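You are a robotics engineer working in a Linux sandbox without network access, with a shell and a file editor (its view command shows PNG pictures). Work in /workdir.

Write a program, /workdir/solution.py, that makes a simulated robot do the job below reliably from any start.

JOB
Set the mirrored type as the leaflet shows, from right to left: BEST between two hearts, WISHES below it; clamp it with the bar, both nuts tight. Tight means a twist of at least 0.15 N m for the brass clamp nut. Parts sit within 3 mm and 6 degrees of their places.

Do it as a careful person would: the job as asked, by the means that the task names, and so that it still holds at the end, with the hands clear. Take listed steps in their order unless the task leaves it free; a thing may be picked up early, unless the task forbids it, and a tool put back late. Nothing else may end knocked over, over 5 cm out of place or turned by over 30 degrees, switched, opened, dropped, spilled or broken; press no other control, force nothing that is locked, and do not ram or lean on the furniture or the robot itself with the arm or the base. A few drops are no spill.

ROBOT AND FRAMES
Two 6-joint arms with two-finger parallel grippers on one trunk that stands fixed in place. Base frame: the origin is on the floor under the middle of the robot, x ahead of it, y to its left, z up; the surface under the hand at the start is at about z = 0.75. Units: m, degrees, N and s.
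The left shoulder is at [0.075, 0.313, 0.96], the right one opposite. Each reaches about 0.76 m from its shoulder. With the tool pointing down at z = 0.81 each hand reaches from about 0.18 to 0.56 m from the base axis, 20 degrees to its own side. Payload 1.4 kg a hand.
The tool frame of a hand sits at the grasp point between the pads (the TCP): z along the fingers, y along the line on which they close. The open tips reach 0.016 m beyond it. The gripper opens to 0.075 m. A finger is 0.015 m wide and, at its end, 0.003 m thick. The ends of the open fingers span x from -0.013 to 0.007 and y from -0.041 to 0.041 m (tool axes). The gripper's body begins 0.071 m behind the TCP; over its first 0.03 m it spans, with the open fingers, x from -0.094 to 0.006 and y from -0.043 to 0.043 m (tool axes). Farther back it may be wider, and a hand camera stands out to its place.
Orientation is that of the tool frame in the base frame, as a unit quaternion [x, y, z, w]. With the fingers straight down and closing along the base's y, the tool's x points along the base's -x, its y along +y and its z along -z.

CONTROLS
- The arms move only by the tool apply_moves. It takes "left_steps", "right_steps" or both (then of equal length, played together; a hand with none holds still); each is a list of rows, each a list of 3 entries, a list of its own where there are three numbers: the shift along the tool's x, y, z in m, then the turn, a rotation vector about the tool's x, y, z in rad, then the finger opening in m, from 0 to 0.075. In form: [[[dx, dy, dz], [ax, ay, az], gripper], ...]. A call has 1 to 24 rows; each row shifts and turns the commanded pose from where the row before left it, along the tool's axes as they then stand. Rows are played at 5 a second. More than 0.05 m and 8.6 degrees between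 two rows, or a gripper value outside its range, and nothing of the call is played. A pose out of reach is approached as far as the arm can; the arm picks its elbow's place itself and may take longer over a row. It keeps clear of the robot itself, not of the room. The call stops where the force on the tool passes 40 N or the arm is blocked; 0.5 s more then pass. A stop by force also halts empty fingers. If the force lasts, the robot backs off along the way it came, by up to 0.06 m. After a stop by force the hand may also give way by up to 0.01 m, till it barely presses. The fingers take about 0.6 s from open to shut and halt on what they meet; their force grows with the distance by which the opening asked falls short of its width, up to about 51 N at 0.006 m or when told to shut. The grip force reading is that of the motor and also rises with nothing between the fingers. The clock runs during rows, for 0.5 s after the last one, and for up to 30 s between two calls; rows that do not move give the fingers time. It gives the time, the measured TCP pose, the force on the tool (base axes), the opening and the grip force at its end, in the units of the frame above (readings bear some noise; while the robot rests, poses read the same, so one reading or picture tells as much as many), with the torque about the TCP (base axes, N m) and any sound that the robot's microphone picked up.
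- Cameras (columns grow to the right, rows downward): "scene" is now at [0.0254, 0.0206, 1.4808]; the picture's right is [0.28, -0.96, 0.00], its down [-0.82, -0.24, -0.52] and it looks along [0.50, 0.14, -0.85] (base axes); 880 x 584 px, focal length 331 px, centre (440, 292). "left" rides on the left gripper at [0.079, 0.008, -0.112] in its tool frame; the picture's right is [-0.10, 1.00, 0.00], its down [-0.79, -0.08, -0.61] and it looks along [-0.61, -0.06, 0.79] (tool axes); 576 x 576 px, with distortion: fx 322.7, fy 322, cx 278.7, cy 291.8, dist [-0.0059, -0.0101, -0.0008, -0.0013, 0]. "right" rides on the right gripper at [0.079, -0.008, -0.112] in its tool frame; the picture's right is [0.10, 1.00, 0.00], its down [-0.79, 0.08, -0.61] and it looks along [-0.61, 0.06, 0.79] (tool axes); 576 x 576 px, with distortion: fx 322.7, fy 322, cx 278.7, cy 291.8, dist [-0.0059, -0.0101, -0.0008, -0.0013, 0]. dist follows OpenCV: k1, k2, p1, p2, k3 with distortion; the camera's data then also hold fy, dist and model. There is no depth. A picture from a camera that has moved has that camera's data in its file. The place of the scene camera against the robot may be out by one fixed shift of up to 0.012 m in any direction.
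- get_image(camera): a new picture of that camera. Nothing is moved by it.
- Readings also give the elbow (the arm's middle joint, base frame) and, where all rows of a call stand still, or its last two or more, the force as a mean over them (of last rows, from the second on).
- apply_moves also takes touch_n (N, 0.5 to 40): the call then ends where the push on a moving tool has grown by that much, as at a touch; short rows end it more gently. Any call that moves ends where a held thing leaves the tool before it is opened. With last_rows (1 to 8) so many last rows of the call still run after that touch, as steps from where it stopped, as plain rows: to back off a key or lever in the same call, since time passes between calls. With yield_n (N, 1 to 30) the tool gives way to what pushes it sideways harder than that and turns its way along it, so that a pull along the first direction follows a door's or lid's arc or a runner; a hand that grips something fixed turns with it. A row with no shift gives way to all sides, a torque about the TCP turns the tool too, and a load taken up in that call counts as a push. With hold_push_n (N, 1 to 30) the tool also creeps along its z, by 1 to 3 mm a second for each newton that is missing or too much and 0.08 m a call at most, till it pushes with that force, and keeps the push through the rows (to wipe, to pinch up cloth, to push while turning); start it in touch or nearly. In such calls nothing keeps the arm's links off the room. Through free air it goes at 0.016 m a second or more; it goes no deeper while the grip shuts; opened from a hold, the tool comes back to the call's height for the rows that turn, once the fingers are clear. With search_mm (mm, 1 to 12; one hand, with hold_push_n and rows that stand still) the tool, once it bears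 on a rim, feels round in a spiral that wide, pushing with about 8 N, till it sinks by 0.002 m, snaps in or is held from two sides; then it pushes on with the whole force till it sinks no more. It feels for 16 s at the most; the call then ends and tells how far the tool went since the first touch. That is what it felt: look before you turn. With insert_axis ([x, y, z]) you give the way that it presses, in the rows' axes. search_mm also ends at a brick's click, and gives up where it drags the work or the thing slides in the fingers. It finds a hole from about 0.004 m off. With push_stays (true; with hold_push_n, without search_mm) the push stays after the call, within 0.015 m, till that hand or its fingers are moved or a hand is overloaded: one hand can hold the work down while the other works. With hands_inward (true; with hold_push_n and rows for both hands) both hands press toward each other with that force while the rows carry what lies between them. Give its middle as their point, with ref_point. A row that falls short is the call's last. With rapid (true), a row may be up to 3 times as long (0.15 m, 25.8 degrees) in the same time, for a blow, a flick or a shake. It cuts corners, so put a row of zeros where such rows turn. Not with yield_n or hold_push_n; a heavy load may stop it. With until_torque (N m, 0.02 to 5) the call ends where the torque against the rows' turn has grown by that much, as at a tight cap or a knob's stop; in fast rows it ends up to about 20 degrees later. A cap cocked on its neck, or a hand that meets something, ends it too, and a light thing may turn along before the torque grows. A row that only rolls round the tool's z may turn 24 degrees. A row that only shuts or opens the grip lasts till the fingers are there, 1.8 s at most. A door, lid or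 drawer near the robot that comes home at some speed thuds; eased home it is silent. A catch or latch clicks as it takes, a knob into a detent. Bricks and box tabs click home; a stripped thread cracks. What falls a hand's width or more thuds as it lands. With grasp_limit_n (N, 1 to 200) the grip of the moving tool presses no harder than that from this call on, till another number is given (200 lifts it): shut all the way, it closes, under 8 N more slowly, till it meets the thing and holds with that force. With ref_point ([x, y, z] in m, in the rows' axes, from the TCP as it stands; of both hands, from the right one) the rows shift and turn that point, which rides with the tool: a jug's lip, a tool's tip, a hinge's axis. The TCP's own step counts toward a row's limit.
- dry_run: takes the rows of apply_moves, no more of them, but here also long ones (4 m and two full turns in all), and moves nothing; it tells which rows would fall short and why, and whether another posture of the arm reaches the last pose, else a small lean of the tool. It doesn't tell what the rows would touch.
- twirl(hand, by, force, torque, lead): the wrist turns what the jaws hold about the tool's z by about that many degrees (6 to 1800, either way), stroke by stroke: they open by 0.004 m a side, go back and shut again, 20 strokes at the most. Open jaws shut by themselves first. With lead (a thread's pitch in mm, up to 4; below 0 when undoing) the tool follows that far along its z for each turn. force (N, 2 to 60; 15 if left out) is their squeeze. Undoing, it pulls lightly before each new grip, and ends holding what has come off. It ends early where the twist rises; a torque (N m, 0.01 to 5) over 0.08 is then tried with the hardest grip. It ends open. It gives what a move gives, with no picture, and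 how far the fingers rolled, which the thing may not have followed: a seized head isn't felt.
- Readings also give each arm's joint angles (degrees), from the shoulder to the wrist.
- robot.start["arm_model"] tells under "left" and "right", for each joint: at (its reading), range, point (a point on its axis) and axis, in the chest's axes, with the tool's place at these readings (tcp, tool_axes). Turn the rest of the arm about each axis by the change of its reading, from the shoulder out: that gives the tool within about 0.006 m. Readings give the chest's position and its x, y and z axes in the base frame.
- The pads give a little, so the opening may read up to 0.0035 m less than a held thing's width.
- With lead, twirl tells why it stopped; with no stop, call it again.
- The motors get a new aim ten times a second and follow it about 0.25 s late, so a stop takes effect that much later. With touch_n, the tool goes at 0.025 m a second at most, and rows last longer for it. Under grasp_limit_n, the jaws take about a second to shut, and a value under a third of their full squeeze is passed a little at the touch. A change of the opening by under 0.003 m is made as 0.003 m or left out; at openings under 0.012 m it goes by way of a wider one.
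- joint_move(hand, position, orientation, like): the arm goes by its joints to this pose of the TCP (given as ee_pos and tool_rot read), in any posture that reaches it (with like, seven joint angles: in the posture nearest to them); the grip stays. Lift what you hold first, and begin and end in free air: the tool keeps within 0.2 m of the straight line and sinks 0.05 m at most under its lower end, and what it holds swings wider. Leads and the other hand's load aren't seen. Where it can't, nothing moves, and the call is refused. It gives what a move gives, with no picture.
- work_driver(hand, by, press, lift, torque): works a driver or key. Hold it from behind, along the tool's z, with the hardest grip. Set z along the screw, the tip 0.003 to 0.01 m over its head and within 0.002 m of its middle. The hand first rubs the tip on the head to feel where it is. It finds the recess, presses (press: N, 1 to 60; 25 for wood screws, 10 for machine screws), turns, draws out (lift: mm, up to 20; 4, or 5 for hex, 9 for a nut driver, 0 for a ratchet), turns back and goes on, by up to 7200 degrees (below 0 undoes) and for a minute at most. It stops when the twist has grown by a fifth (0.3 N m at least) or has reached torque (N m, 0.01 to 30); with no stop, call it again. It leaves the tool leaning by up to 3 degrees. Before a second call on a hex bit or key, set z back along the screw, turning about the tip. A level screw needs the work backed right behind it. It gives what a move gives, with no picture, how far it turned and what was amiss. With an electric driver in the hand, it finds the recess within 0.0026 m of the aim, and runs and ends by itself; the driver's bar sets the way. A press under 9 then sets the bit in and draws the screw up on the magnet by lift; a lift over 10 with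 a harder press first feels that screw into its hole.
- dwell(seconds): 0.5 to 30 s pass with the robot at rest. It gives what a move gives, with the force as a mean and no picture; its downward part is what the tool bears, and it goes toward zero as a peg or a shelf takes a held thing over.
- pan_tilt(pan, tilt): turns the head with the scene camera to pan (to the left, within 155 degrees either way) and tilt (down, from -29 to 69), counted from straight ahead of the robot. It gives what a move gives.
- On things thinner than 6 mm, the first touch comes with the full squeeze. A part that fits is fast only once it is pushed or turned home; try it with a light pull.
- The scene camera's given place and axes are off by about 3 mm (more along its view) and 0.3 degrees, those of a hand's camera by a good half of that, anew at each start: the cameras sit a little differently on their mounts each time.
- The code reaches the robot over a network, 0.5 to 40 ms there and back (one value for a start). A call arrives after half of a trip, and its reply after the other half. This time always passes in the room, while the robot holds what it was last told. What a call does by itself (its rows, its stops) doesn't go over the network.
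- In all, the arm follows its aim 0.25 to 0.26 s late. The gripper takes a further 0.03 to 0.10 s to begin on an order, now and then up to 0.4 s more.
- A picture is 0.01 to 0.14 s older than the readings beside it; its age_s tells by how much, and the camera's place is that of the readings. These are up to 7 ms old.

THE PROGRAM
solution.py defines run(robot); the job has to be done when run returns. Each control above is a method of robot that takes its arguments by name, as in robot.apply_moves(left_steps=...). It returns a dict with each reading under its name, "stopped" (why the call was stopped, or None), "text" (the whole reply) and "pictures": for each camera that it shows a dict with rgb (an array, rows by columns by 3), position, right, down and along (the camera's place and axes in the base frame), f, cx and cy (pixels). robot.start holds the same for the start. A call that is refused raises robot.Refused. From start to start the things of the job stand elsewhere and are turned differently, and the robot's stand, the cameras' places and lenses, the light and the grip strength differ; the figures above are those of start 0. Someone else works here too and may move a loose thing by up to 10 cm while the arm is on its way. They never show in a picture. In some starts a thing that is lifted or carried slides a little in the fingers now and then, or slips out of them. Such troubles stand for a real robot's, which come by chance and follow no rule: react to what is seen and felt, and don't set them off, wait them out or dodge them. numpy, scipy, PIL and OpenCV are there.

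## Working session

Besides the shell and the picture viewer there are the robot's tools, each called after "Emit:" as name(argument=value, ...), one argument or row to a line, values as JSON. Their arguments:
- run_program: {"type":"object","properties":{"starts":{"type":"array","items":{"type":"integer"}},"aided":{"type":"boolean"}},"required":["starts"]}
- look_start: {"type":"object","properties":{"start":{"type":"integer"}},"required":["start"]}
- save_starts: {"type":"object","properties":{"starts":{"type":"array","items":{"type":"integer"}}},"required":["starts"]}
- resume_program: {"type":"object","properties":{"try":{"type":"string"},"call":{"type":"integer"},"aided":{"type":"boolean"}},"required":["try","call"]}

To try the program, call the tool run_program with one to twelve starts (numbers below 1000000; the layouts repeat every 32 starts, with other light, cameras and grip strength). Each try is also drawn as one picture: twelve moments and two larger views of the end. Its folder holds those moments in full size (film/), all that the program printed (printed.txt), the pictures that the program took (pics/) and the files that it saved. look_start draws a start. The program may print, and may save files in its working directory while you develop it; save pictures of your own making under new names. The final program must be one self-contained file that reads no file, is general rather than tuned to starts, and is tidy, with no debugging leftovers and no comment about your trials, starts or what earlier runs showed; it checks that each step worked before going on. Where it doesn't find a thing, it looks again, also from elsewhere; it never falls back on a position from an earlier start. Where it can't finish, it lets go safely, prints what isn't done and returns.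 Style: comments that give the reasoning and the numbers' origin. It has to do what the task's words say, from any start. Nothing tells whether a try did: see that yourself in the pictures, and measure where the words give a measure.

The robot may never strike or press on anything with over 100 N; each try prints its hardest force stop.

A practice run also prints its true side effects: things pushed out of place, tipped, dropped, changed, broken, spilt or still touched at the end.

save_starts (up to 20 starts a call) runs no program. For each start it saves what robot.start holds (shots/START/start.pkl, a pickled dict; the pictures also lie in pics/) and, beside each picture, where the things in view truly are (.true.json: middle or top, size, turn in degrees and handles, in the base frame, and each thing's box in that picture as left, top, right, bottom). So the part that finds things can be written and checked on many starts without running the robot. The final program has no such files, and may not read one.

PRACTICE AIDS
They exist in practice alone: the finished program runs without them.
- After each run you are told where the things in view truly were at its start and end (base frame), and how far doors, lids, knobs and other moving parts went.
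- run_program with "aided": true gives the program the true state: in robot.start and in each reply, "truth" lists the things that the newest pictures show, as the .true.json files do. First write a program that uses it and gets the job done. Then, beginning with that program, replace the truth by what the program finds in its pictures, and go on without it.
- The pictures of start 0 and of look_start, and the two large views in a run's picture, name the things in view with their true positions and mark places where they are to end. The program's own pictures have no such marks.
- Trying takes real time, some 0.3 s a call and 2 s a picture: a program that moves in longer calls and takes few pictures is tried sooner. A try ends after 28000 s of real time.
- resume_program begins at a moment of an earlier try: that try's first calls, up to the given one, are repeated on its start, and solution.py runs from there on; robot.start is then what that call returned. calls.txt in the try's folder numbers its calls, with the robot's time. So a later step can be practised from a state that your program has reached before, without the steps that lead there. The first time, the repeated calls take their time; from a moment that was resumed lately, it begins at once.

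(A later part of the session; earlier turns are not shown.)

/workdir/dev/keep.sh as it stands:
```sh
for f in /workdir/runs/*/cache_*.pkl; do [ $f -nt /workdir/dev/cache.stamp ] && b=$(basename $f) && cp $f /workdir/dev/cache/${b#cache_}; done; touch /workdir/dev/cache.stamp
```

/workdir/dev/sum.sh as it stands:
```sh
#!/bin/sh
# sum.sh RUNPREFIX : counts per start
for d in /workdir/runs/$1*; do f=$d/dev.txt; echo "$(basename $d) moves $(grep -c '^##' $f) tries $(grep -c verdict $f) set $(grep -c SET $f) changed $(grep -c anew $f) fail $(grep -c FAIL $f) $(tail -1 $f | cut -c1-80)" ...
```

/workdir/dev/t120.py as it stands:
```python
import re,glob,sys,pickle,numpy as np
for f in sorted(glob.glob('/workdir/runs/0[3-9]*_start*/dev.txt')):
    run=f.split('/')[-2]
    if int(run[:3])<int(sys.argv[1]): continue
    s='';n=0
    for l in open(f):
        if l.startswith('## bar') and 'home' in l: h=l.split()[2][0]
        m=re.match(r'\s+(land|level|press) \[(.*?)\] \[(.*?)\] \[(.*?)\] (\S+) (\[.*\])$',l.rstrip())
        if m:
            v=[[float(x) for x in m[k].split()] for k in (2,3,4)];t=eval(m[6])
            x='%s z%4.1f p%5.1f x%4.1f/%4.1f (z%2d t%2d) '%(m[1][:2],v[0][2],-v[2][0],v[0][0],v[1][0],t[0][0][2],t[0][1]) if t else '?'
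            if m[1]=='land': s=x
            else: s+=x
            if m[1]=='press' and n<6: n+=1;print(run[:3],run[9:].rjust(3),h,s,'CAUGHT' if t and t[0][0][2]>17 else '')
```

Emit:
run_program(
  starts=[146,136,144,145,148,149,151,153,154,155],
  aided=true,
)

```text
start 146: the program ran to its end; ended at 1427 s after 919 calls; force stops 0; side effects: none; picture: runs/044_start146/film.png
truly, at the start (base frame, m): heart type block middle [0.502, 0.211, 0.774], turned 20.0 degrees; letter b type block middle [0.558, -0.249, 0.774], turned 117.0 degrees; letter e type block middle [0.475, 0.16, 0.77], turned -50.0 degrees; letter s type block middle [0.389, -0.268, 0.765], turned -73.0 degrees; letter t type block middle [0.647, 0.237, 0.774], turned -9.0 degrees; heart type block middle [0.61, -0.416, 0.76], turned 55.0 degrees; letter w type block middle [0.551, 0.301, 0.76], turned 145.0 degrees; letter i type block middle [0.44, -0.303, 0.765], turned 86.0 degrees; letter s type block middle [0.497, -0.358, 0.774], turned -113.0 degrees; letter h type block middle [0.499, -0.249, 0.774], turned -163.0 degrees; letter e type block middle [0.466, 0.088, 0.76], turned 2.0 degrees; letter s type block middle [0.511, 0.26, 0.774], turned 44.0 degrees; clamp bar middle [0.651, -0.06, 0.771], turned -90.0 degrees; brass clamp nut middle [0.552, -0.332, 0.764], turned -7.0 degrees; brass clamp nut middle [0.628, -0.328, 0.764], turned -2.0 degrees; desk top left drawer middle [0.512, 0.489, 0.636], slid to 0.0 (shut 0.0, open 0.33)
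truly, at the end (base frame, m): heart type block middle [0.576, -0.121, 0.78], turned -90.0 degrees; letter b type block middle [0.576, -0.097, 0.78], turned -90.0 degrees; letter e type block middle [0.533, -0.024, 0.78], turned -91.0 degrees; letter s type block middle [0.533, -0.072, 0.78], turned -90.0 degrees; letter t type block middle [0.577, -0.025, 0.78], turned -90.0 degrees; heart type block middle [0.577, 0.0, 0.78], turned -90.0 degrees; letter w type block middle [0.532, -0.12, 0.78], turned -90.0 degrees; letter i type block middle [0.532, -0.097, 0.78], turned 90.0 degrees; letter s type block middle [0.576, -0.048, 0.78], turned -90.0 degrees; letter h type block middle [0.533, -0.048, 0.78], turned -90.0 degrees; letter e type block middle [0.576, -0.073, 0.78], turned -90.0 degrees; letter s type block middle [0.533, 0.0, 0.78], turned -90.0 degrees; clamp bar middle [0.554, -0.06, 0.777], turned 90.0 degrees; brass clamp nut middle [0.554, -0.168, 0.786], turned 148.0 degrees; brass clamp nut middle [0.555, 0.048, 0.785], turned -44.0 degrees; desk top left drawer middle [0.512, 0.489, 0.636], slid to 0.0 (shut 0.0, open 0.33)
truly, parts that move: desk top left drawer slides from 0 (shut) to 330 (open) mm: 0 at the start, 0 to 0 on the way, 0 at the end; desk top right drawer slides from 0 (shut) to 330 (open) mm: 0 at the start, 0 to 0 on the way, 0 at the end
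Trying again: the E block isn't where it should be.
Planning anew: the W block lies otherwise than it seemed.
Planning anew: the E block lies otherwise than it seemed.
Planning anew: the E block lies otherwise than it seemed.
Planning anew: the heart block lies otherwise than it seemed.
Trying again: the right hand was stopped: stopped in row 3 (right hand): the held thing left the tool; the commanded pose is now the measured one.
Trying again: the bar isn't where it should be.
The type is set and clamped, and both nuts are tight.

start 136: the program ran to its end; ended at 1284 s after 827 calls; force stops 0; side effects: none; picture: runs/044_start136/film.png
truly, at the start (base frame, m): heart type block middle [0.484, 0.374, 0.765], turned 67.0 degrees; letter b type block middle [0.502, -0.185, 0.774], turned 159.0 degrees; letter e type block middle [0.586, 0.331, 0.77], turned 38.0 degrees; letter s type block middle [0.599, -0.19, 0.774], turned -90.0 degrees; letter t type block middle [0.567, 0.232, 0.774], turned 28.0 degrees; heart type block middle [0.573, -0.235, 0.774], turned 46.0 degrees; letter w type block middle [0.526, 0.316, 0.774], turned 104.0 degrees; letter i type block middle [0.48, -0.315, 0.774], turned -15.0 degrees; letter s type block middle [0.477, -0.251, 0.774], turned -95.0 degrees; letter h type block middle [0.394, -0.266, 0.765], turned 152.0 degrees; letter e type block middle [0.599, 0.17, 0.774], turned -90.0 degrees; letter s type block middle [0.479, 0.28, 0.774], turned -90.0 degrees; clamp bar middle [0.601, -0.01, 0.771], turned -90.0 degrees; brass clamp nut middle [0.353, -0.186, 0.755], turned -1.0 degrees; brass clamp nut middle [0.574, -0.319, 0.764], turned 134.0 degrees; desk top right drawer middle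 [0.462, -0.562, 0.636], slid to 0.0 (shut 0.0, open 0.33)
truly, at the end (base frame, m): heart type block middle [0.526, -0.069, 0.78], turned -89.0 degrees; letter b type block middle [0.526, -0.046, 0.78], turned -90.0 degrees; letter e type block middle [0.526, -0.022, 0.78], turned -90.0 degrees; letter s type block middle [0.483, 0.051, 0.78], turned -90.0 degrees; letter t type block middle [0.527, 0.026, 0.78], turned -90.0 degrees; heart type block middle [0.527, 0.051, 0.78], turned -90.0 degrees; letter w type block middle [0.482, -0.069, 0.78], turned -90.0 degrees; letter i type block middle [0.482, -0.046, 0.78], turned 90.0 degrees; letter s type block middle [0.526, 0.002, 0.78], turned -90.0 degrees; letter h type block middle [0.483, 0.002, 0.78], turned -90.0 degrees; letter e type block middle [0.482, 0.026, 0.78], turned -90.0 degrees; letter s type block middle [0.482, -0.021, 0.78], turned -90.0 degrees; clamp bar middle [0.503, -0.009, 0.777], turned -90.0 degrees; brass clamp nut middle [0.504, -0.117, 0.786], turned -5.0 degrees; brass clamp nut middle [0.505, 0.099, 0.785], turned 132.0 degrees; letter a type block middle [0.539, 0.28, 0.774], turned -90.0 degrees
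truly, parts that move: desk top right drawer slides from 0 (shut) to 330 (open) mm: 0 at the start, 0 to 0 on the way, 0 at the end
The type is set and clamped, and both nuts are tight.

start 144: the program ran to its end; ended at 1333 s after 878 calls; force stops 0; side effects: none; picture: runs/044_start144/film.png
truly, at the start (base frame, m): heart type block middle [0.479, 0.275, 0.774], turned -90.0 degrees; letter b type block middle [0.514, -0.125, 0.774], turned 47.0 degrees; letter e type block middle [0.595, 0.355, 0.774], turned -48.0 degrees; letter s type block middle [0.405, -0.176, 0.765], turned 84.0 degrees; letter t type block middle [0.543, 0.389, 0.76], turned 89.0 degrees; heart type block middle [0.456, -0.325, 0.76], turned 10.0 degrees; letter w type block middle [0.605, 0.263, 0.774], turned -2.0 degrees; letter i type block middle [0.592, -0.308, 0.765], turned -76.0 degrees; letter s type block middle [0.58, -0.153, 0.774], turned 114.0 degrees; letter h type block middle [0.52, -0.226, 0.774], turned 166.0 degrees; letter e type block middle [0.482, 0.324, 0.774], turned 114.0 degrees; letter s type block middle [0.481, 0.391, 0.76], turned 105.0 degrees; clamp bar middle [0.601, 0.04, 0.771], turned -90.0 degrees; brass clamp nut middle [0.441, -0.239, 0.764], turned -88.0 degrees; brass clamp nut middle [0.578, -0.198, 0.764], turned -102.0 degrees; letter a type block middle [0.539, 0.33, 0.774], turned -90.0 degrees
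truly, at the end (base frame, m): heart type block middle [0.527, -0.019, 0.78], turned -90.0 degrees; letter b type block middle [0.527, 0.005, 0.78], turned -89.0 degrees; letter e type block middle [0.527, 0.029, 0.78], turned -90.0 degrees; letter s type block middle [0.527, 0.053, 0.78], turned -90.0 degrees; letter t type block middle [0.527, 0.077, 0.78], turned -90.0 degrees; heart type block middle [0.527, 0.101, 0.78], turned -90.0 degrees; letter w type block middle [0.483, -0.019, 0.78], turned -90.0 degrees; letter i type block middle [0.483, 0.005, 0.78], turned 89.0 degrees; letter s type block middle [0.483, 0.101, 0.78], turned -90.0 degrees; letter h type block middle [0.483, 0.053, 0.78], turned -90.0 degrees; letter e type block middle [0.483, 0.077, 0.78], turned -90.0 degrees; letter s type block middle [0.483, 0.029, 0.78], turned -89.0 degrees; clamp bar middle [0.504, 0.041, 0.777], turned -90.0 degrees; brass clamp nut middle [0.505, -0.067, 0.786], turned 3.0 degrees; brass clamp nut middle [0.505, 0.149, 0.785], turned -111.0 degrees; letter a type block middle [0.539, 0.331, 0.774], turned -90.0 degrees
truly, parts that move: desk top right drawer slides from 0 (shut) to 330 (open) mm: 0 at the start, 0 to 0 on the way, 0 at the end
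Planning anew: the S block lies otherwise than it seemed.
Planning anew: the T block lies otherwise than it seemed.
The type is set and clamped, and both nuts are tight.

start 145: the program ran to its end; ended at 1423 s after 933 calls; force stops 0; side effects: none; picture: runs/044_start145/film.png
truly, at the start (base frame, m): heart type block middle [0.355, 0.306, 0.764], turned -105.0 degrees; letter b type block middle [0.377, -0.314, 0.76], turned 69.0 degrees; letter e type block middle [0.559, 0.193, 0.774], turned 140.0 degrees; letter s type block middle [0.45, -0.236, 0.774], turned 144.0 degrees; heart type block middle [0.294, -0.135, 0.765], turned 28.0 degrees; letter w type block middle [0.404, 0.381, 0.771], turned 142.0 degrees; letter i type block middle [0.284, -0.185, 0.765], turned 119.0 degrees; letter s type block middle [0.543, -0.147, 0.774], turned -22.0 degrees; letter h type block middle [0.467, -0.315, 0.76], turned 122.0 degrees; letter s type block middle [0.429, 0.33, 0.774], turned -90.0 degrees; clamp bar middle [0.551, 0.04, 0.771], turned -90.0 degrees; brass clamp nut middle [0.435, -0.153, 0.764], turned 117.0 degrees; brass clamp nut middle [0.381, -0.234, 0.758], turned 139.0 degrees; letter n type block middle [0.429, 0.22, 0.774], turned -90.0 degrees; letter f type block middle [0.489, 0.22, 0.774], turned -90.0 degrees; steel type chase middle [0.455, 0.04, 0.775], turned -90.0 degrees
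truly, at the end (base frame, m): heart type block middle [0.476, 0.102, 0.78], turned -90.0 degrees; letter b type block middle [0.475, 0.005, 0.78], turned -90.0 degrees; letter e type block middle [0.432, 0.077, 0.78], turned -90.0 degrees; letter s type block middle [0.475, 0.053, 0.78], turned -90.0 degrees; letter t type block middle [0.475, 0.078, 0.78], turned -90.0 degrees; heart type block middle [0.476, -0.019, 0.78], turned -90.0 degrees; letter w type block middle [0.432, -0.019, 0.78], turned -90.0 degrees; letter i type block middle [0.432, 0.006, 0.78], turned -90.0 degrees; letter s type block middle [0.432, 0.101, 0.78], turned -90.0 degrees; letter h type block middle [0.432, 0.053, 0.78], turned -90.0 degrees; letter e type block middle [0.475, 0.03, 0.78], turned -90.0 degrees; letter s type block middle [0.432, 0.029, 0.78], turned -90.0 degrees; clamp bar middle [0.453, 0.041, 0.777], turned -90.0 degrees; brass clamp nut middle [0.454, -0.067, 0.786], turned -125.0 degrees; brass clamp nut middle [0.454, 0.149, 0.785], turned -80.0 degrees; letter a type block middle [0.489, 0.331, 0.774], turned -90.0 degrees
Trying again: the block isn't where it should be.
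Planning anew: the H block lies otherwise than it seemed.
Planning anew: the heart block lies otherwise than it seemed.
Trying again: the right hand was stopped: stopped in row 5 (right hand): the held thing left the tool; the commanded pose is now the measured one.
The type is set and clamped, and both nuts are tight.

start 148: the program ran to its end; ended at 1224 s after 810 calls; force stops 0; side effects: none; picture: runs/044_start148/film.png
truly, at the start (base frame, m): heart type block middle [0.562, 0.195, 0.774], turned 163.0 degrees; letter b type block middle [0.393, -0.127, 0.774], turned 1.0 degrees; letter e type block middle [0.466, 0.414, 0.764], turned 13.0 degrees; letter s type block middle [0.549, -0.14, 0.774], turned -90.0 degrees; letter t type block middle [0.549, 0.275, 0.774], turned -90.0 degrees; heart type block middle [0.236, -0.175, 0.765], turned -160.0 degrees; letter w type block middle [0.54, 0.344, 0.774], turned 119.0 degrees; letter i type block middle [0.321, -0.19, 0.765], turned 153.0 degrees; letter s type block middle [0.398, -0.192, 0.774], turned 168.0 degrees; letter h type block middle [0.441, -0.173, 0.774], turned 71.0 degrees; letter e type block middle [0.362, 0.228, 0.76], turned 72.0 degrees; letter s type block middle [0.42, 0.318, 0.774], turned 110.0 degrees; clamp bar middle [0.551, 0.04, 0.771], turned -90.0 degrees; brass clamp nut middle [0.426, -0.285, 0.764], turned -143.0 degrees; brass clamp nut middle [0.502, -0.284, 0.764], turned -173.0 degrees; letter n type block middle [0.429, 0.22, 0.774], turned -90.0 degrees
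truly, at the end (base frame, m): heart type block middle [0.476, 0.102, 0.78], turned -90.0 degrees; letter b type block middle [0.475, 0.005, 0.78], turned -90.0 degrees; letter e type block middle [0.475, 0.029, 0.78], turned -90.0 degrees; letter s type block middle [0.476, 0.054, 0.78], turned -90.0 degrees; letter t type block middle [0.476, 0.078, 0.78], turned -90.0 degrees; heart type block middle [0.476, -0.018, 0.78], turned -89.0 degrees; letter w type block middle [0.432, -0.019, 0.78], turned -90.0 degrees; letter i type block middle [0.432, 0.005, 0.78], turned -90.0 degrees; letter s type block middle [0.432, 0.029, 0.78], turned -90.0 degrees; letter h type block middle [0.432, 0.054, 0.78], turned -91.0 degrees; letter e type block middle [0.432, 0.078, 0.78], turned -90.0 degrees; letter s type block middle [0.432, 0.102, 0.78], turned -90.0 degrees; clamp bar middle [0.453, 0.042, 0.777], turned -90.0 degrees; brass clamp nut middle [0.454, 0.15, 0.785], turned -179.0 degrees; brass clamp nut middle [0.454, -0.066, 0.786], turned 2.0 degrees; letter a type block middle [0.489, 0.331, 0.774], turned -90.0 degrees
Planning anew: the E block lies otherwise than it seemed.
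Planning anew: the E block lies otherwise than it seemed.
The type is set and clamped, and both nuts are tight.

start 149: the program ran to its end; ended at 1329 s after 884 calls; force stops 0; side effects: none; picture: runs/044_start149/film.png
truly, at the start (base frame, m): heart type block middle [0.534, 0.335, 0.769], turned 1.0 degrees; letter b type block middle [0.47, -0.182, 0.774], turned 11.0 degrees; letter e type block middle [0.426, 0.253, 0.77], turned -82.0 degrees; letter s type block middle [0.454, -0.231, 0.774], turned 26.0 degrees; letter t type block middle [0.594, 0.263, 0.774], turned -88.0 degrees; heart type block middle [0.402, -0.284, 0.765], turned 109.0 degrees; letter w type block middle [0.495, 0.266, 0.774], turned 176.0 degrees; letter i type block middle [0.555, -0.352, 0.765], turned -92.0 degrees; letter s type block middle [0.497, -0.362, 0.765], turned -32.0 degrees; letter h type block middle [0.586, -0.17, 0.774], turned -33.0 degrees; letter e type block middle [0.609, 0.212, 0.774], turned 62.0 degrees; letter s type block middle [0.41, 0.319, 0.76], turned -145.0 degrees; clamp bar middle [0.601, -0.01, 0.771], turned -90.0 degrees; brass clamp nut middle [0.592, -0.25, 0.764], turned 156.0 degrees; brass clamp nut middle [0.548, -0.239, 0.764], turned -150.0 degrees; letter a type block middle [0.539, 0.28, 0.774], turned -90.0 degrees
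truly, at the end (base frame, m): heart type block middle [0.526, 0.051, 0.78], turned -90.0 degrees; letter b type block middle [0.526, -0.045, 0.78], turned -90.0 degrees; letter e type block middle [0.526, -0.021, 0.78], turned -90.0 degrees; letter s type block middle [0.526, 0.003, 0.78], turned -90.0 degrees; letter t type block middle [0.526, 0.027, 0.78], turned -90.0 degrees; heart type block middle [0.526, -0.069, 0.78], turned -90.0 degrees; letter w type block middle [0.482, -0.069, 0.78], turned -90.0 degrees; letter i type block middle [0.482, -0.045, 0.78], turned 90.0 degrees; letter s type block middle [0.482, -0.021, 0.78], turned -90.0 degrees; letter h type block middle [0.482, 0.003, 0.78], turned -90.0 degrees; letter e type block middle [0.482, 0.027, 0.78], turned -91.0 degrees; letter s type block middle [0.483, 0.051, 0.78], turned -91.0 degrees; clamp bar middle [0.503, -0.009, 0.777], turned -90.0 degrees; brass clamp nut middle [0.505, 0.099, 0.785], turned -137.0 degrees; brass clamp nut middle [0.504, -0.117, 0.786], turned -106.0 degrees; letter a type block middle [0.539, 0.281, 0.774], turned -90.0 degrees
truly, parts that move: desk top right drawer slides from 0 (shut) to 330 (open) mm: 0 at the start, 0 to 0 on the way, 0 at the end
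Planning anew: the S block lies otherwise than it seemed.
The type is set and clamped, and both nuts are tight.

start 151: the program ran to its end; ended at 1173 s after 775 calls; force stops 0; side effects: none; picture: runs/044_start151/film.png
truly, at the start (base frame, m): heart type block middle [0.443, 0.284, 0.774], turned 109.0 degrees; letter e type block middle [0.549, 0.33, 0.774], turned -90.0 degrees; letter s type block middle [0.427, -0.143, 0.774], turned 54.0 degrees; letter t type block middle [0.549, 0.275, 0.774], turned -90.0 degrees; heart type block middle [0.515, -0.171, 0.774], turned 146.0 degrees; letter w type block middle [0.511, 0.369, 0.774], turned 92.0 degrees; letter i type block middle [0.224, -0.172, 0.765], turned -68.0 degrees; letter s type block middle [0.449, -0.309, 0.765], turned -95.0 degrees; letter h type block middle [0.504, -0.233, 0.774], turned 38.0 degrees; letter e type block middle [0.549, 0.22, 0.774], turned -90.0 degrees; letter s type block middle [0.441, 0.357, 0.774], turned -63.0 degrees; clamp bar middle [0.551, 0.04, 0.771], turned -90.0 degrees; brass clamp nut middle [0.287, -0.158, 0.755], turned 54.0 degrees; brass clamp nut middle [0.393, -0.238, 0.764], turned -143.0 degrees; steel type chase middle [0.455, 0.04, 0.775], turned -90.0 degrees; wood type board middle [0.485, 0.04, 0.758], turned -90.0 degrees
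truly, at the end (base frame, m): heart type block middle [0.476, 0.101, 0.78], turned -90.0 degrees; letter b type block middle [0.475, 0.005, 0.78], turned -90.0 degrees; letter e type block middle [0.432, 0.077, 0.78], turned -90.0 degrees; letter s type block middle [0.432, 0.101, 0.78], turned -90.0 degrees; letter t type block middle [0.476, 0.077, 0.78], turned -90.0 degrees; heart type block middle [0.476, -0.019, 0.78], turned -90.0 degrees; letter w type block middle [0.432, -0.018, 0.78], turned -90.0 degrees; letter i type block middle [0.432, 0.005, 0.78], turned -90.0 degrees; letter s type block middle [0.475, 0.053, 0.78], turned -90.0 degrees; letter h type block middle [0.432, 0.053, 0.78], turned -90.0 degrees; letter e type block middle [0.475, 0.029, 0.78], turned -90.0 degrees; letter s type block middle [0.432, 0.029, 0.78], turned -90.0 degrees; clamp bar middle [0.453, 0.042, 0.777], turned -90.0 degrees; brass clamp nut middle [0.454, 0.149, 0.785], turned 150.0 degrees; brass clamp nut middle [0.454, -0.067, 0.786], turned -94.0 degrees; letter a type block middle [0.489, 0.331, 0.774], turned -90.0 degrees
The type is set and clamped, and both nuts are tight.

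start 153: the program ran to its end; ended at 1253 s after 807 calls; force stops 0; side effects: none; picture: runs/044_start153/film.png
truly, at the start (base frame, m): heart type block middle [0.548, 0.281, 0.774], turned -60.0 degrees; letter b type block middle [0.4, -0.269, 0.774], turned -139.0 degrees; letter e type block middle [0.566, 0.189, 0.774], turned 93.0 degrees; letter s type block middle [0.44, -0.137, 0.774], turned -135.0 degrees; letter t type block middle [0.507, 0.397, 0.76], turned -52.0 degrees; heart type block middle [0.54, -0.307, 0.765], turned 3.0 degrees; letter w type block middle [0.43, 0.267, 0.774], turned 114.0 degrees; letter i type block middle [0.553, -0.129, 0.774], turned 1.0 degrees; letter s type block middle [0.352, -0.203, 0.76], turned 24.0 degrees; letter h type block middle [0.549, -0.192, 0.774], turned -90.0 degrees; letter e type block middle [0.437, 0.339, 0.774], turned 96.0 degrees; letter s type block middle [0.483, 0.287, 0.774], turned -104.0 degrees; clamp bar middle [0.551, 0.04, 0.771], turned -90.0 degrees; brass clamp nut middle [0.485, -0.217, 0.764], turned -77.0 degrees; brass clamp nut middle [0.336, -0.125, 0.755], turned 66.0 degrees; letter a type block middle [0.489, 0.33, 0.774], turned -90.0 degrees
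truly, at the end (base frame, m): heart type block middle [0.476, -0.019, 0.78], turned -90.0 degrees; letter b type block middle [0.476, 0.005, 0.78], turned -90.0 degrees; letter e type block middle [0.432, 0.077, 0.78], turned -90.0 degrees; letter s type block middle [0.476, 0.053, 0.78], turned -90.0 degrees; letter t type block middle [0.476, 0.077, 0.78], turned -90.0 degrees; heart type block middle [0.476, 0.101, 0.78], turned -90.0 degrees; letter w type block middle [0.432, -0.019, 0.78], turned -90.0 degrees; letter i type block middle [0.432, 0.005, 0.78], turned 90.0 degrees; letter s type block middle [0.432, 0.101, 0.78], turned -90.0 degrees; letter h type block middle [0.432, 0.053, 0.78], turned -90.0 degrees; letter e type block middle [0.476, 0.029, 0.78], turned -90.0 degrees; letter s type block middle [0.432, 0.029, 0.78], turned -89.0 degrees; clamp bar middle [0.453, 0.041, 0.777], turned -90.0 degrees; brass clamp nut middle [0.454, 0.149, 0.785], turned -59.0 degrees; brass clamp nut middle [0.454, -0.067, 0.786], turned -125.0 degrees; letter a type block middle [0.489, 0.331, 0.774], turned -90.0 degrees
Planning anew: the S block lies otherwise than it seemed.
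The type is set and clamped, and both nuts are tight.

start 154: the program ran to its end; ended at 1247 s after 804 calls; force stops 0; side effects: none; picture: runs/044_start154/film.png
truly, at the start (base frame, m): heart type block middle [0.402, 0.276, 0.774], turned 125.0 degrees; letter b type block middle [0.407, -0.223, 0.774], turned -18.0 degrees; letter s type block middle [0.549, -0.14, 0.774], turned -90.0 degrees; letter t type block middle [0.413, 0.326, 0.774], turned -113.0 degrees; heart type block middle [0.475, -0.272, 0.774], turned 119.0 degrees; letter w type block middle [0.458, 0.272, 0.774], turned 104.0 degrees; letter i type block middle [0.232, -0.202, 0.765], turned -7.0 degrees; letter s type block middle [0.557, -0.275, 0.774], turned 1.0 degrees; letter h type block middle [0.482, -0.192, 0.774], turned -88.0 degrees; letter e type block middle [0.544, 0.368, 0.774], turned -176.0 degrees; letter s type block middle [0.357, 0.232, 0.76], turned -62.0 degrees; clamp bar middle [0.551, 0.04, 0.771], turned -90.0 degrees; brass clamp nut middle [0.353, -0.182, 0.755], turned 165.0 degrees; brass clamp nut middle [0.455, -0.141, 0.764], turned 28.0 degrees; letter n type block middle [0.429, 0.22, 0.774], turned -90.0 degrees; letter f type block middle [0.489, 0.22, 0.774], turned -90.0 degrees
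truly, at the end (base frame, m): heart type block middle [0.476, 0.102, 0.78], turned -89.0 degrees; letter b type block middle [0.476, 0.006, 0.78], turned -90.0 degrees; letter e type block middle [0.476, 0.029, 0.78], turned -90.0 degrees; letter s type block middle [0.476, 0.053, 0.78], turned -90.0 degrees; letter t type block middle [0.476, 0.078, 0.78], turned -90.0 degrees; heart type block middle [0.476, -0.019, 0.78], turned -90.0 degrees; letter w type block middle [0.432, -0.019, 0.78], turned -90.0 degrees; letter i type block middle [0.432, 0.005, 0.78], turned -90.0 degrees; letter s type block middle [0.432, 0.029, 0.78], turned -90.0 degrees; letter h type block middle [0.432, 0.053, 0.78], turned -90.0 degrees; letter e type block middle [0.432, 0.077, 0.78], turned -90.0 degrees; letter s type block middle [0.432, 0.101, 0.78], turned -91.0 degrees; clamp bar middle [0.453, 0.041, 0.777], turned -90.0 degrees; brass clamp nut middle [0.454, 0.149, 0.785], turned 7.0 degrees; brass clamp nut middle [0.454, -0.067, 0.786], turned 116.0 degrees; letter a type block middle [0.489, 0.331, 0.774], turned -90.0 degrees
Planning anew: the S block lies otherwise than it seemed.
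The type is set and clamped, and both nuts are tight.

start 155: the program ran to its end; ended at 1317 s after 865 calls; force stops 0; side effects: none; picture: runs/044_start155/film.png
truly, at the start (base frame, m): heart type block middle [0.457, 0.367, 0.774], turned 96.0 degrees; letter b type block middle [0.489, -0.196, 0.774], turned 40.0 degrees; letter s type block middle [0.361, -0.196, 0.76], turned -178.0 degrees; letter t type block middle [0.37, 0.245, 0.76], turned 54.0 degrees; heart type block middle [0.575, -0.319, 0.76], turned 79.0 degrees; letter w type block middle [0.474, 0.288, 0.774], turned 175.0 degrees; letter i type block middle [0.441, -0.246, 0.774], turned 39.0 degrees; letter s type block middle [0.541, -0.185, 0.774], turned 15.0 degrees; letter h type block middle [0.474, -0.314, 0.76], turned 36.0 degrees; letter e type block middle [0.549, 0.22, 0.774], turned -90.0 degrees; letter s type block middle [0.427, 0.29, 0.774], turned -19.0 degrees; clamp bar middle [0.551, 0.04, 0.771], turned -90.0 degrees; brass clamp nut middle [0.296, -0.202, 0.755], turned -106.0 degrees; brass clamp nut middle [0.446, -0.121, 0.764], turned 120.0 degrees; letter n type block middle [0.429, 0.22, 0.774], turned -90.0 degrees; letter f type block middle [0.489, 0.22, 0.774], turned -90.0 degrees
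truly, at the end (base frame, m): heart type block middle [0.476, -0.019, 0.78], turned -90.0 degrees; letter b type block middle [0.476, 0.005, 0.78], turned -90.0 degrees; letter e type block middle [0.432, 0.077, 0.78], turned -90.0 degrees; letter s type block middle [0.432, 0.101, 0.78], turned -90.0 degrees; letter t type block middle [0.476, 0.077, 0.78], turned -90.0 degrees; heart type block middle [0.476, 0.101, 0.78], turned -90.0 degrees; letter w type block middle [0.432, -0.019, 0.78], turned -90.0 degrees; letter i type block middle [0.432, 0.005, 0.78], turned 90.0 degrees; letter s type block middle [0.432, 0.029, 0.78], turned -90.0 degrees; letter h type block middle [0.432, 0.053, 0.78], turned -90.0 degrees; letter e type block middle [0.476, 0.029, 0.78], turned -90.0 degrees; letter s type block middle [0.476, 0.053, 0.78], turned -90.0 degrees; clamp bar middle [0.453, 0.042, 0.777], turned -90.0 degrees; brass clamp nut middle [0.454, -0.067, 0.786], turned -18.0 degrees; brass clamp nut middle [0.454, 0.149, 0.785], turned -86.0 degrees; letter a type block middle [0.489, 0.331, 0.774], turned -90.0 degrees
Planning anew: the T block lies otherwise than it seemed.
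Planning anew: the H block lies otherwise than it seemed.
Planning anew: the S block lies otherwise than it seemed.
Trying again: the block isn't where it should be.
Planning anew: the heart block lies otherwise than it seemed.
The type is set and clamped, and both nuts are tight.
```

```bash
cd /workdir && sh dev/keep.sh
sh dev/sum.sh 044; grep -c "## settle" runs/044*/dev.txt; for d in runs/044*; do echo $d; grep -B3 "^   end" $d/dev.txt | grep stroke | sed -E 's/.*stroke ([0-9]+) ([0-9.]+) .* M (-?[0-9.]+) .*/\2:\3/' | tr '\n' ' '; echo; done; cd dev; python3 t120.py 44
```

```text
044_start136 moves 24 tries 12 set 12 changed 0 fail 0 >> The type is set and clamped, and both nuts are tight.
044_start144 moves 28 tries 12 set 12 changed 2 fail 0 >> The type is set and clamped, and both nuts are tight.
044_start145 moves 29 tries 12 set 12 changed 2 fail 2 >> The type is set and clamped, and both nuts are tight.
044_start146 moves 33 tries 12 set 12 changed 4 fail 3 >> The type is set and clamped, and both nuts are tight.
044_start148 moves 27 tries 12 set 12 changed 2 fail 0 >> The type is set and clamped, and both nuts are tight.
044_start149 moves 28 tries 12 set 12 changed 1 fail 0 >> The type is set and clamped, and both nuts are tight.
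044_start151 moves 21 tries 13 set 12 changed 0 fail 0 >> The type is set and clamped, and both nuts are tight.
044_start153 moves 26 tries 12 set 12 changed 1 fail 0 >> The type is set and clamped, and both nuts are tight.
044_start154 moves 26 tries 12 set 12 changed 1 fail 0 >> The type is set and clamped, and both nuts are tight.
044_start155 moves 32 tries 12 set 12 changed 4 fail 1 >> The type is set and clamped, and both nuts are tight.
runs/044_start136/dev.txt:0
runs/044_start144/dev.txt:0
runs/044_start145/dev.txt:0
runs/044_start146/dev.txt:0
runs/044_start148/dev.txt:0
runs/044_start149/dev.txt:0
runs/044_start151/dev.txt:0
runs/044_start153/dev.txt:0
runs/044_start154/dev.txt:0
runs/044_start155/dev.txt:0
runs/044_start136
15.59:0.05 15.40:0.05 14.20:0.21 14.17:0.37 14.95:0.34 14.92:0.36 
runs/044_start144
15.74:0.1 15.40:0.06 14.33:0.4 15.00:0.33 14.97:0.35 14.93:0.34 
runs/044_start145
15.59:0.05 15.40:0.05 14.33:0.4 14.78:0.12 14.75:0.31 
runs/044_start146
15.59:0.1 15.40:0.1 14.48:0.3 14.44:0.35 14.41:0.33 14.95:0.48 14.92:0.54 
runs/044_start148
15.59:0.02 15.40:0.08 14.43:0.31 14.40:0.31 14.37:0.44 15.08:0.34 15.05:0.25 15.02:0.31 
runs/044_start149
15.59:0.02 15.40:0.07 14.33:0.39 14.30:0.49 14.88:0.27 14.85:0.29 14.82:0.34 
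runs/044_start151
15.59:0.07 15.40:0.1 14.31:0.43 14.27:0.34 14.93:0.22 14.90:0.35 
runs/044_start153
15.59:0.08 15.40:0.06 14.35:0.43 15.05:0.15 15.02:0.32 
runs/044_start154
15.59:0.07 15.40:0.08 14.38:0.33 14.80:0.25 14.77:0.35 14.73:0.4 
runs/044_start155
15.80:0.05 15.40:0.03 14.48:0.28 14.45:0.37 14.42:0.34 14.90:0.3 14.87:0.28 
044 136 r la z16.5 p  8.1 x-0.7/-0.6 (z31 t 7) le z 4.9 p  2.1 x-1.9/-1.4 (z10 t 2) pr z 4.5 p  0.5 x-1.6/-1.3 (z 7 t 1)  
044 144 l la z15.1 p  8.3 x-2.1/-2.6 (z32 t 9) le z 4.0 p  1.8 x-2.1/-2.5 (z11 t 6) pr z 3.7 p  0.8 x-2.0/-2.0 (z 9 t 5)  
044 145 l la z10.8 p  7.5 x-1.1/ 0.3 (z27 t 7) le z 2.9 p  0.9 x-1.0/-0.4 (z 8 t 1) pr z 2.6 p  0.3 x-1.0/ 0.4 (z 7 t 0)  
044 146 r la z13.0 p  8.7 x-1.1/-1.3 (z29 t 9) le z 5.2 p  2.0 x-1.8/-1.7 (z10 t 3) pr z 4.5 p  1.0 x-1.9/-1.6 (z 8 t 2)  
044 148 l la z11.2 p  8.5 x-1.4/-3.1 (z26 t 9) le z 6.8 p  2.8 x-2.0/-2.0 (z13 t 3) pr z 6.7 p  1.6 x-2.0/-2.6 (z11 t 2)  
044 149 r la z10.1 p  7.3 x-0.6/ 0.2 (z29 t10) le z 2.0 p  0.9 x-0.7/-0.8 (z10 t 4) pr z 1.6 p -0.2 x-1.1/-0.9 (z 8 t 4)  
044 151 l la z12.8 p  7.5 x 0.4/ 0.3 (z31 t 8) le z 1.9 p  0.8 x 0.5/ 0.9 (z 8 t 1) pr z 1.9 p -0.2 x 0.7/ 1.5 (z 6 t 1)  
044 153 l la z15.9 p  8.2 x-1.3/-0.8 (z36 t 8) le z 1.0 p  1.4 x-2.4/-3.0 (z 8 t 2) pr z 1.1 p  0.3 x-2.5/-2.8 (z 7 t 1)  
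044 154 l la z12.9 p  8.1 x 0.0/-0.2 (z30 t 8) le z 3.8 p  2.0 x-0.5/-0.9 (z11 t 3) pr z 3.5 p  0.5 x-0.3/ 0.1 (z 8 t 1)  
044 155 l la z14.0 p  7.9 x-1.6/-1.5 (z32 t 8) le z 1.8 p  1.0 x-2.3/-2.0 (z 7 t 1) pr z 1.7 p  0.1 x-2.3/-2.8 (z 7 t 1)  
```

```bash
cd /workdir && for s in 146 145 155; do echo == $s; grep -n -B8 -A14 "FAIL" runs/044_start$s/dev.txt | grep -v "chase \[" | cut -c1-200; done | head -150
```

```text
== 146
60-   held 0.60 [-0.41  0.65 -0.34]
61-   verdict -6.8 [ 0.42  0.88 -0.85] 1.0
63-   misses 1:0.4
64-   SET 1 [('b', [0, 0, 0], 0, -90.0)]
65-CHECKPOINT fill1 t=251.7
66-## E block left cost 3.82 at [-79. 220.  -0.] up [ 0.24 -0.34  0.91] z [-0.18  0.24 -0.95] w 22.0 ('stop', array([-150.,  270.]), array([ 0., -0.,  1.])) t=251
67:   FAIL: the E block isn't where it should be
68->> Trying again: the E block isn't where it should be.
69-   found block 0.82 [-94. 238. -11.]
70-## block left cost 4.25 at [ -4. 364. -11.] up [-0.  1.  0.] z [ 0.5  -0.   -0.87] w 22.0 ('stop', array([-180.,   60.]), array([0.  , 0.17, 0.98])) t=271
71-   reached [-0.81  0.44  0.53]
72-   held 0.77 [ 0.98 -0.15  0.31]
73-   took 0.76 [-0.17  0.15 -0.84] 0.4 0.0211
74-   held 0.78 [ 0.06  0.5  -0.16]
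75-   put block 0.80 [2.87 3.69 0.05] 0.3
76-## block left cost 3.79 at [-177.   64.   -6.] up [-0.  0.  1.] z [ 0. -0. -1.] w 22.0 ('stop', array([-180.,   60.]), array([0., 0., 1.])) t=299
77->> Planning anew: the W block lies otherwise than it seemed.
78-## block right cost 4.35 at [-89. 148. -11.] up [-0.  1.  0.] z [-0.77  0.   -0.64] w 22.0 ('stop', array([-120.,  -90.]), array([0.  , 0.17, 0.98])) t=304
79->> Planning anew: the E block lies otherwise than it seemed.
80-## E block left cost 4.36 at [-89. 150. -10.] up [-0.  1.  0.] z [-0.77  0.   -0.64] w 22.0 ('stop', array([-180.,  180.]), array([0., 0., 1.])) t=314
81-   reached [ 0.26 -0.57  0.19]
--
311-   misses 0:0.4 1:0.3 2:0.3 3:0.3 4:0.3 5:0.6 6:0.3 7:0.3 8:0.3 9:0.3 10:0.4 11:0.3
312-CHECKPOINT type t=806.7
313-## bar right cost 3.47 at [ 97. -91.   0.] up [-0.  0.  1.] z [ 0.32  0.34 -0.88] w 19.2 home t=806
314-   reached [0.23 0.12 0.32]
315-   STOP stopped in row 3 (right hand): the held thing left the tool; the commanded pose is now the measured one [-0.02, 0.07, -0.01] 
316:   FAIL: the right hand was stopped: stopped in row 3 (right hand): the held thing left the tool; the commanded pose is now the measured one
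317->> Trying again: the right hand was stopped: stopped in row 3 (right hand): the held thing left the tool; the commanded pose is now the measured one.
318-## bar right cost 3.94 at [ 96. -93.   0.] up [-0. -0.  1.] z [-0.32 -0.34 -0.88] w 19.2 ('stop', array([-150., -212.]), array([ 0., -0.,  1.])) t=817
319:   FAIL: the bar isn't where it should be
320->> Trying again: the bar isn't where it should be.
321-   bar 0.80 [73.81 93.15  0.03] [-0.22  0.98 -0.  ] [-0.  0.  1.] [([93, 2, 0], 0, -77.0)]
322-   bar check 0.80 [  70.34  108.76   -3.99  117.24 -102.08   -3.75] [([93, 2, 0], 0, -77.0)]
323-## bar left cost 3.80 at [74. 93.  0.] up [-0. -0.  1.] z [-0.76  0.07 -0.64] w 19.2 ('stop', array([-120., -148.]), array([0., 0., 1.])) t=854
324-   reached [ 0.36  0.9  -1.4 ]
325-   held 0.68 [0.25 0.43 4.02]
326-   took 0.84 [-0.62 -0.43 -2.62] 0.2 0.0187
327-   held 0.69 [-0.14 -0.22  1.84]
328-   put bar 0.92 [ 2.17 -4.99  1.91] 0.2
329-## bar right cost 1.82 at [-118. -153.  -15.] up [-0.  0.  1.] z [ 0.34  0.   -0.94] w 19.2 home t=884
330-   reached [0.01 1.82 0.92]
331-   held 0.87 [-1.98  1.16  1.29]
332-   took 0.87 [ 1.96 -1.16 -2.2 ] 0.1 0.0187
333-   held 0.77 [-1.27  0.2   1.46]
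== 145
40-CHECKPOINT fill0 t=201.7
41-## block right cost 2.85 at [ -76. -356.  -11.] up [0. 1. 0.] z [ 0.5   0.   -0.87] w 22.0 ('stop', array([-180.,   60.]), array([0.  , 0.17, 0.98])) t=201
42-   reached [ 0.7  -0.28 -0.81]
43-   held 0.74 [ 1.77 -0.93 -0.27]
44-   took 0.79 [-2.47  0.93  1.08] 0.0 0.0211
45-   held 0.60 [ 0.55 -0.32 -0.74]
46-   put block 0.64 [ 1.18 -1.6   0.1 ] 0.2
47-## block left cost 2.39 at [-179.   58.   -6.] up [ 0. -0.  1.] z [ 0. -0. -1.] w 22.0 ('stop', array([-120.,    0.]), array([0., 0., 1.])) t=233
48:   FAIL: the block isn't where it should be
49->> Trying again: the block isn't where it should be.
50-   found B block 0.76 [-208.  -13.   -6.]
51-## B block left cost 2.42 at [-208.  -13.   -6.] up [ 0. -0.  1.] z [ 0.17  0.   -0.98] w 22.0 ('stop', array([-120.,    0.]), array([ 0., -0.,  1.])) t=266
52-   reached [ 0.3   0.15 -0.3 ]
53-   held 0.68 [-0.95 -0.67 -0.07]
54-   took 0.76 [0.66 0.67 0.37] 0.2 0.0211
55-   held 0.77 [-0.5  -0.12  1.22]
56-   put B block 0.81 [ 1.04 -0.54  0.43] 0.1
57-## B block right cost 1.39 at [-119.   -1.   -6.] up [-0.  0.  1.] z [-0.34  0.   -0.94] w 22.0 home t=292
58-   reached [-0.11  0.7   0.73]
59-   held 0.79 [ 1.26 -1.19 -0.77]
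60-   took 0.83 [-1.15  1.19  0.04] 0.2 0.0209
61-   held 0.75 [ 0.02 -0.05 -0.31]
--
392-   end 68.9 [ 0.11 -0.5  54.38] dq6 -0.02 M 0.04 0.1 0.0383 [([-1, 1, 6], 0, -90.0), ([-1, -107, 15], 0, 67.0)] None
393-CHECKPOINT screw-1False t=1103.2
394-## nut right cost 3.03 at [ -75. -274.   -9.] up [ 0.   -0.41  0.91] z [ 0.28 -0.11 -0.95] w 24.0 ('stop', array([-180., -150.]), array([ 0.04, -0.17,  0.98])) t=1103
395-   relief 0.5 True 0.0
396-   reached [-2.07  0.24 -0.6 ]
397-   held 0.72 [-0.09 -1.02 -0.16]
398-   took 0.74 [2.16 1.02 0.76] 0.1 0.0218
399-   STOP stopped in row 5 (right hand): the held thing left the tool; the commanded pose is now the measured one [0.03, 0.05, -0.02] 
400:   FAIL: the right hand was stopped: stopped in row 5 (right hand): the held thing left the tool; the commanded pose is now the measured one
401->> Trying again: the right hand was stopped: stopped in row 5 (right hand): the held thing left the tool; the commanded pose is now the measured one.
402-   found nut 0.81 [-105. -183.  -16.]
406-   see nut ['0.00', '0.00', '0.00', '0.00'] 13.4 [-0.03  0.02  1.  ] True
407-## nut left cost 2.37 at [-105. -183.  -16.] up [ 0. -0.  1.] z [-0.  0. -1.] w 24.0 home t=1141
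408-   relief 1.3 True 0.0
409-   reached [0.42 1.04 0.64]
410-   held 0.70 [-0.75 -0.63 -0.1 ]
411-   took 0.79 [ 0.34  0.63 -0.54] 0.0 0.0224
412-   first stroke 210 150 0.300000071032526
413-   held 0.70 [ 0.05  0.05 -0.06]
== 155
126-CHECKPOINT fill4 t=381.8
127-## block right cost 3.36 at [  19. -355.  -11.] up [0. 1. 0.] z [-0.77 -0.   -0.64] w 22.0 ('stop', array([-180.,   90.]), array([0.  , 0.17, 0.98])) t=381
128->> Planning anew: the H block lies otherwise than it seemed.
129-## block left cost 3.46 at [ -94. -236.  -11.] up [-0.  1.  0.] z [-0.77  0.   -0.64] w 22.0 ('stop', array([-150.,  150.]), array([0.  , 0.17, 0.98])) t=387
130->> Planning anew: the S block lies otherwise than it seemed.
131-## block right cost 4.76 at [ 121. -362.  -11.] up [-0.  1.  0.] z [-0.5  -0.   -0.87] w 22.0 ('stop', array([-120.,  -90.]), array([0., 1., 0.])) t=397
132-   reached [ 0.94 -0.18 -0.55]
133-   opening 0.0
134:   FAIL: the block isn't where it should be
135->> Trying again: the block isn't where it should be.
136-   found block 0.85 [  65. -394.  -11.]
137-## block right cost 4.53 at [  65. -394.  -11.] up [0. 1. 0.] z [-0.  0. -1.] w 22.0 ('stop', array([-180., -120.]), array([0., 1., 0.])) t=428
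138-   reached [-1.07 -0.69  0.13]
139-   held 0.79 [0.68 0.66 0.49]
140-   took 0.84 [ 0.39 -0.66 -0.61] 0.2 0.0209
141-   held 0.74 [-0.12 -0.25 -0.4 ]
142-   put block 0.82 [ 0.14 -1.98 -0.05] 0.1
143-## block right cost 3.32 at [-180. -122.  -11.] up [-0.  1.  0.] z [ 0.5  -0.   -0.87] w 22.0 ('stop', array([-150.,  150.]), array([0.  , 0.17, 0.98])) t=450
144-   reached [-0.07  0.54  0.37]
145-   held 0.73 [ 1.11  0.24 -0.06]
146-   took 0.81 [-1.04 -0.24 -0.31] 0.2 0.0211
147-   held 0.70 [-0.26  0.31  0.31]
148-   put block 0.75 [-2.01 -1.51  0.96] 1.7
```

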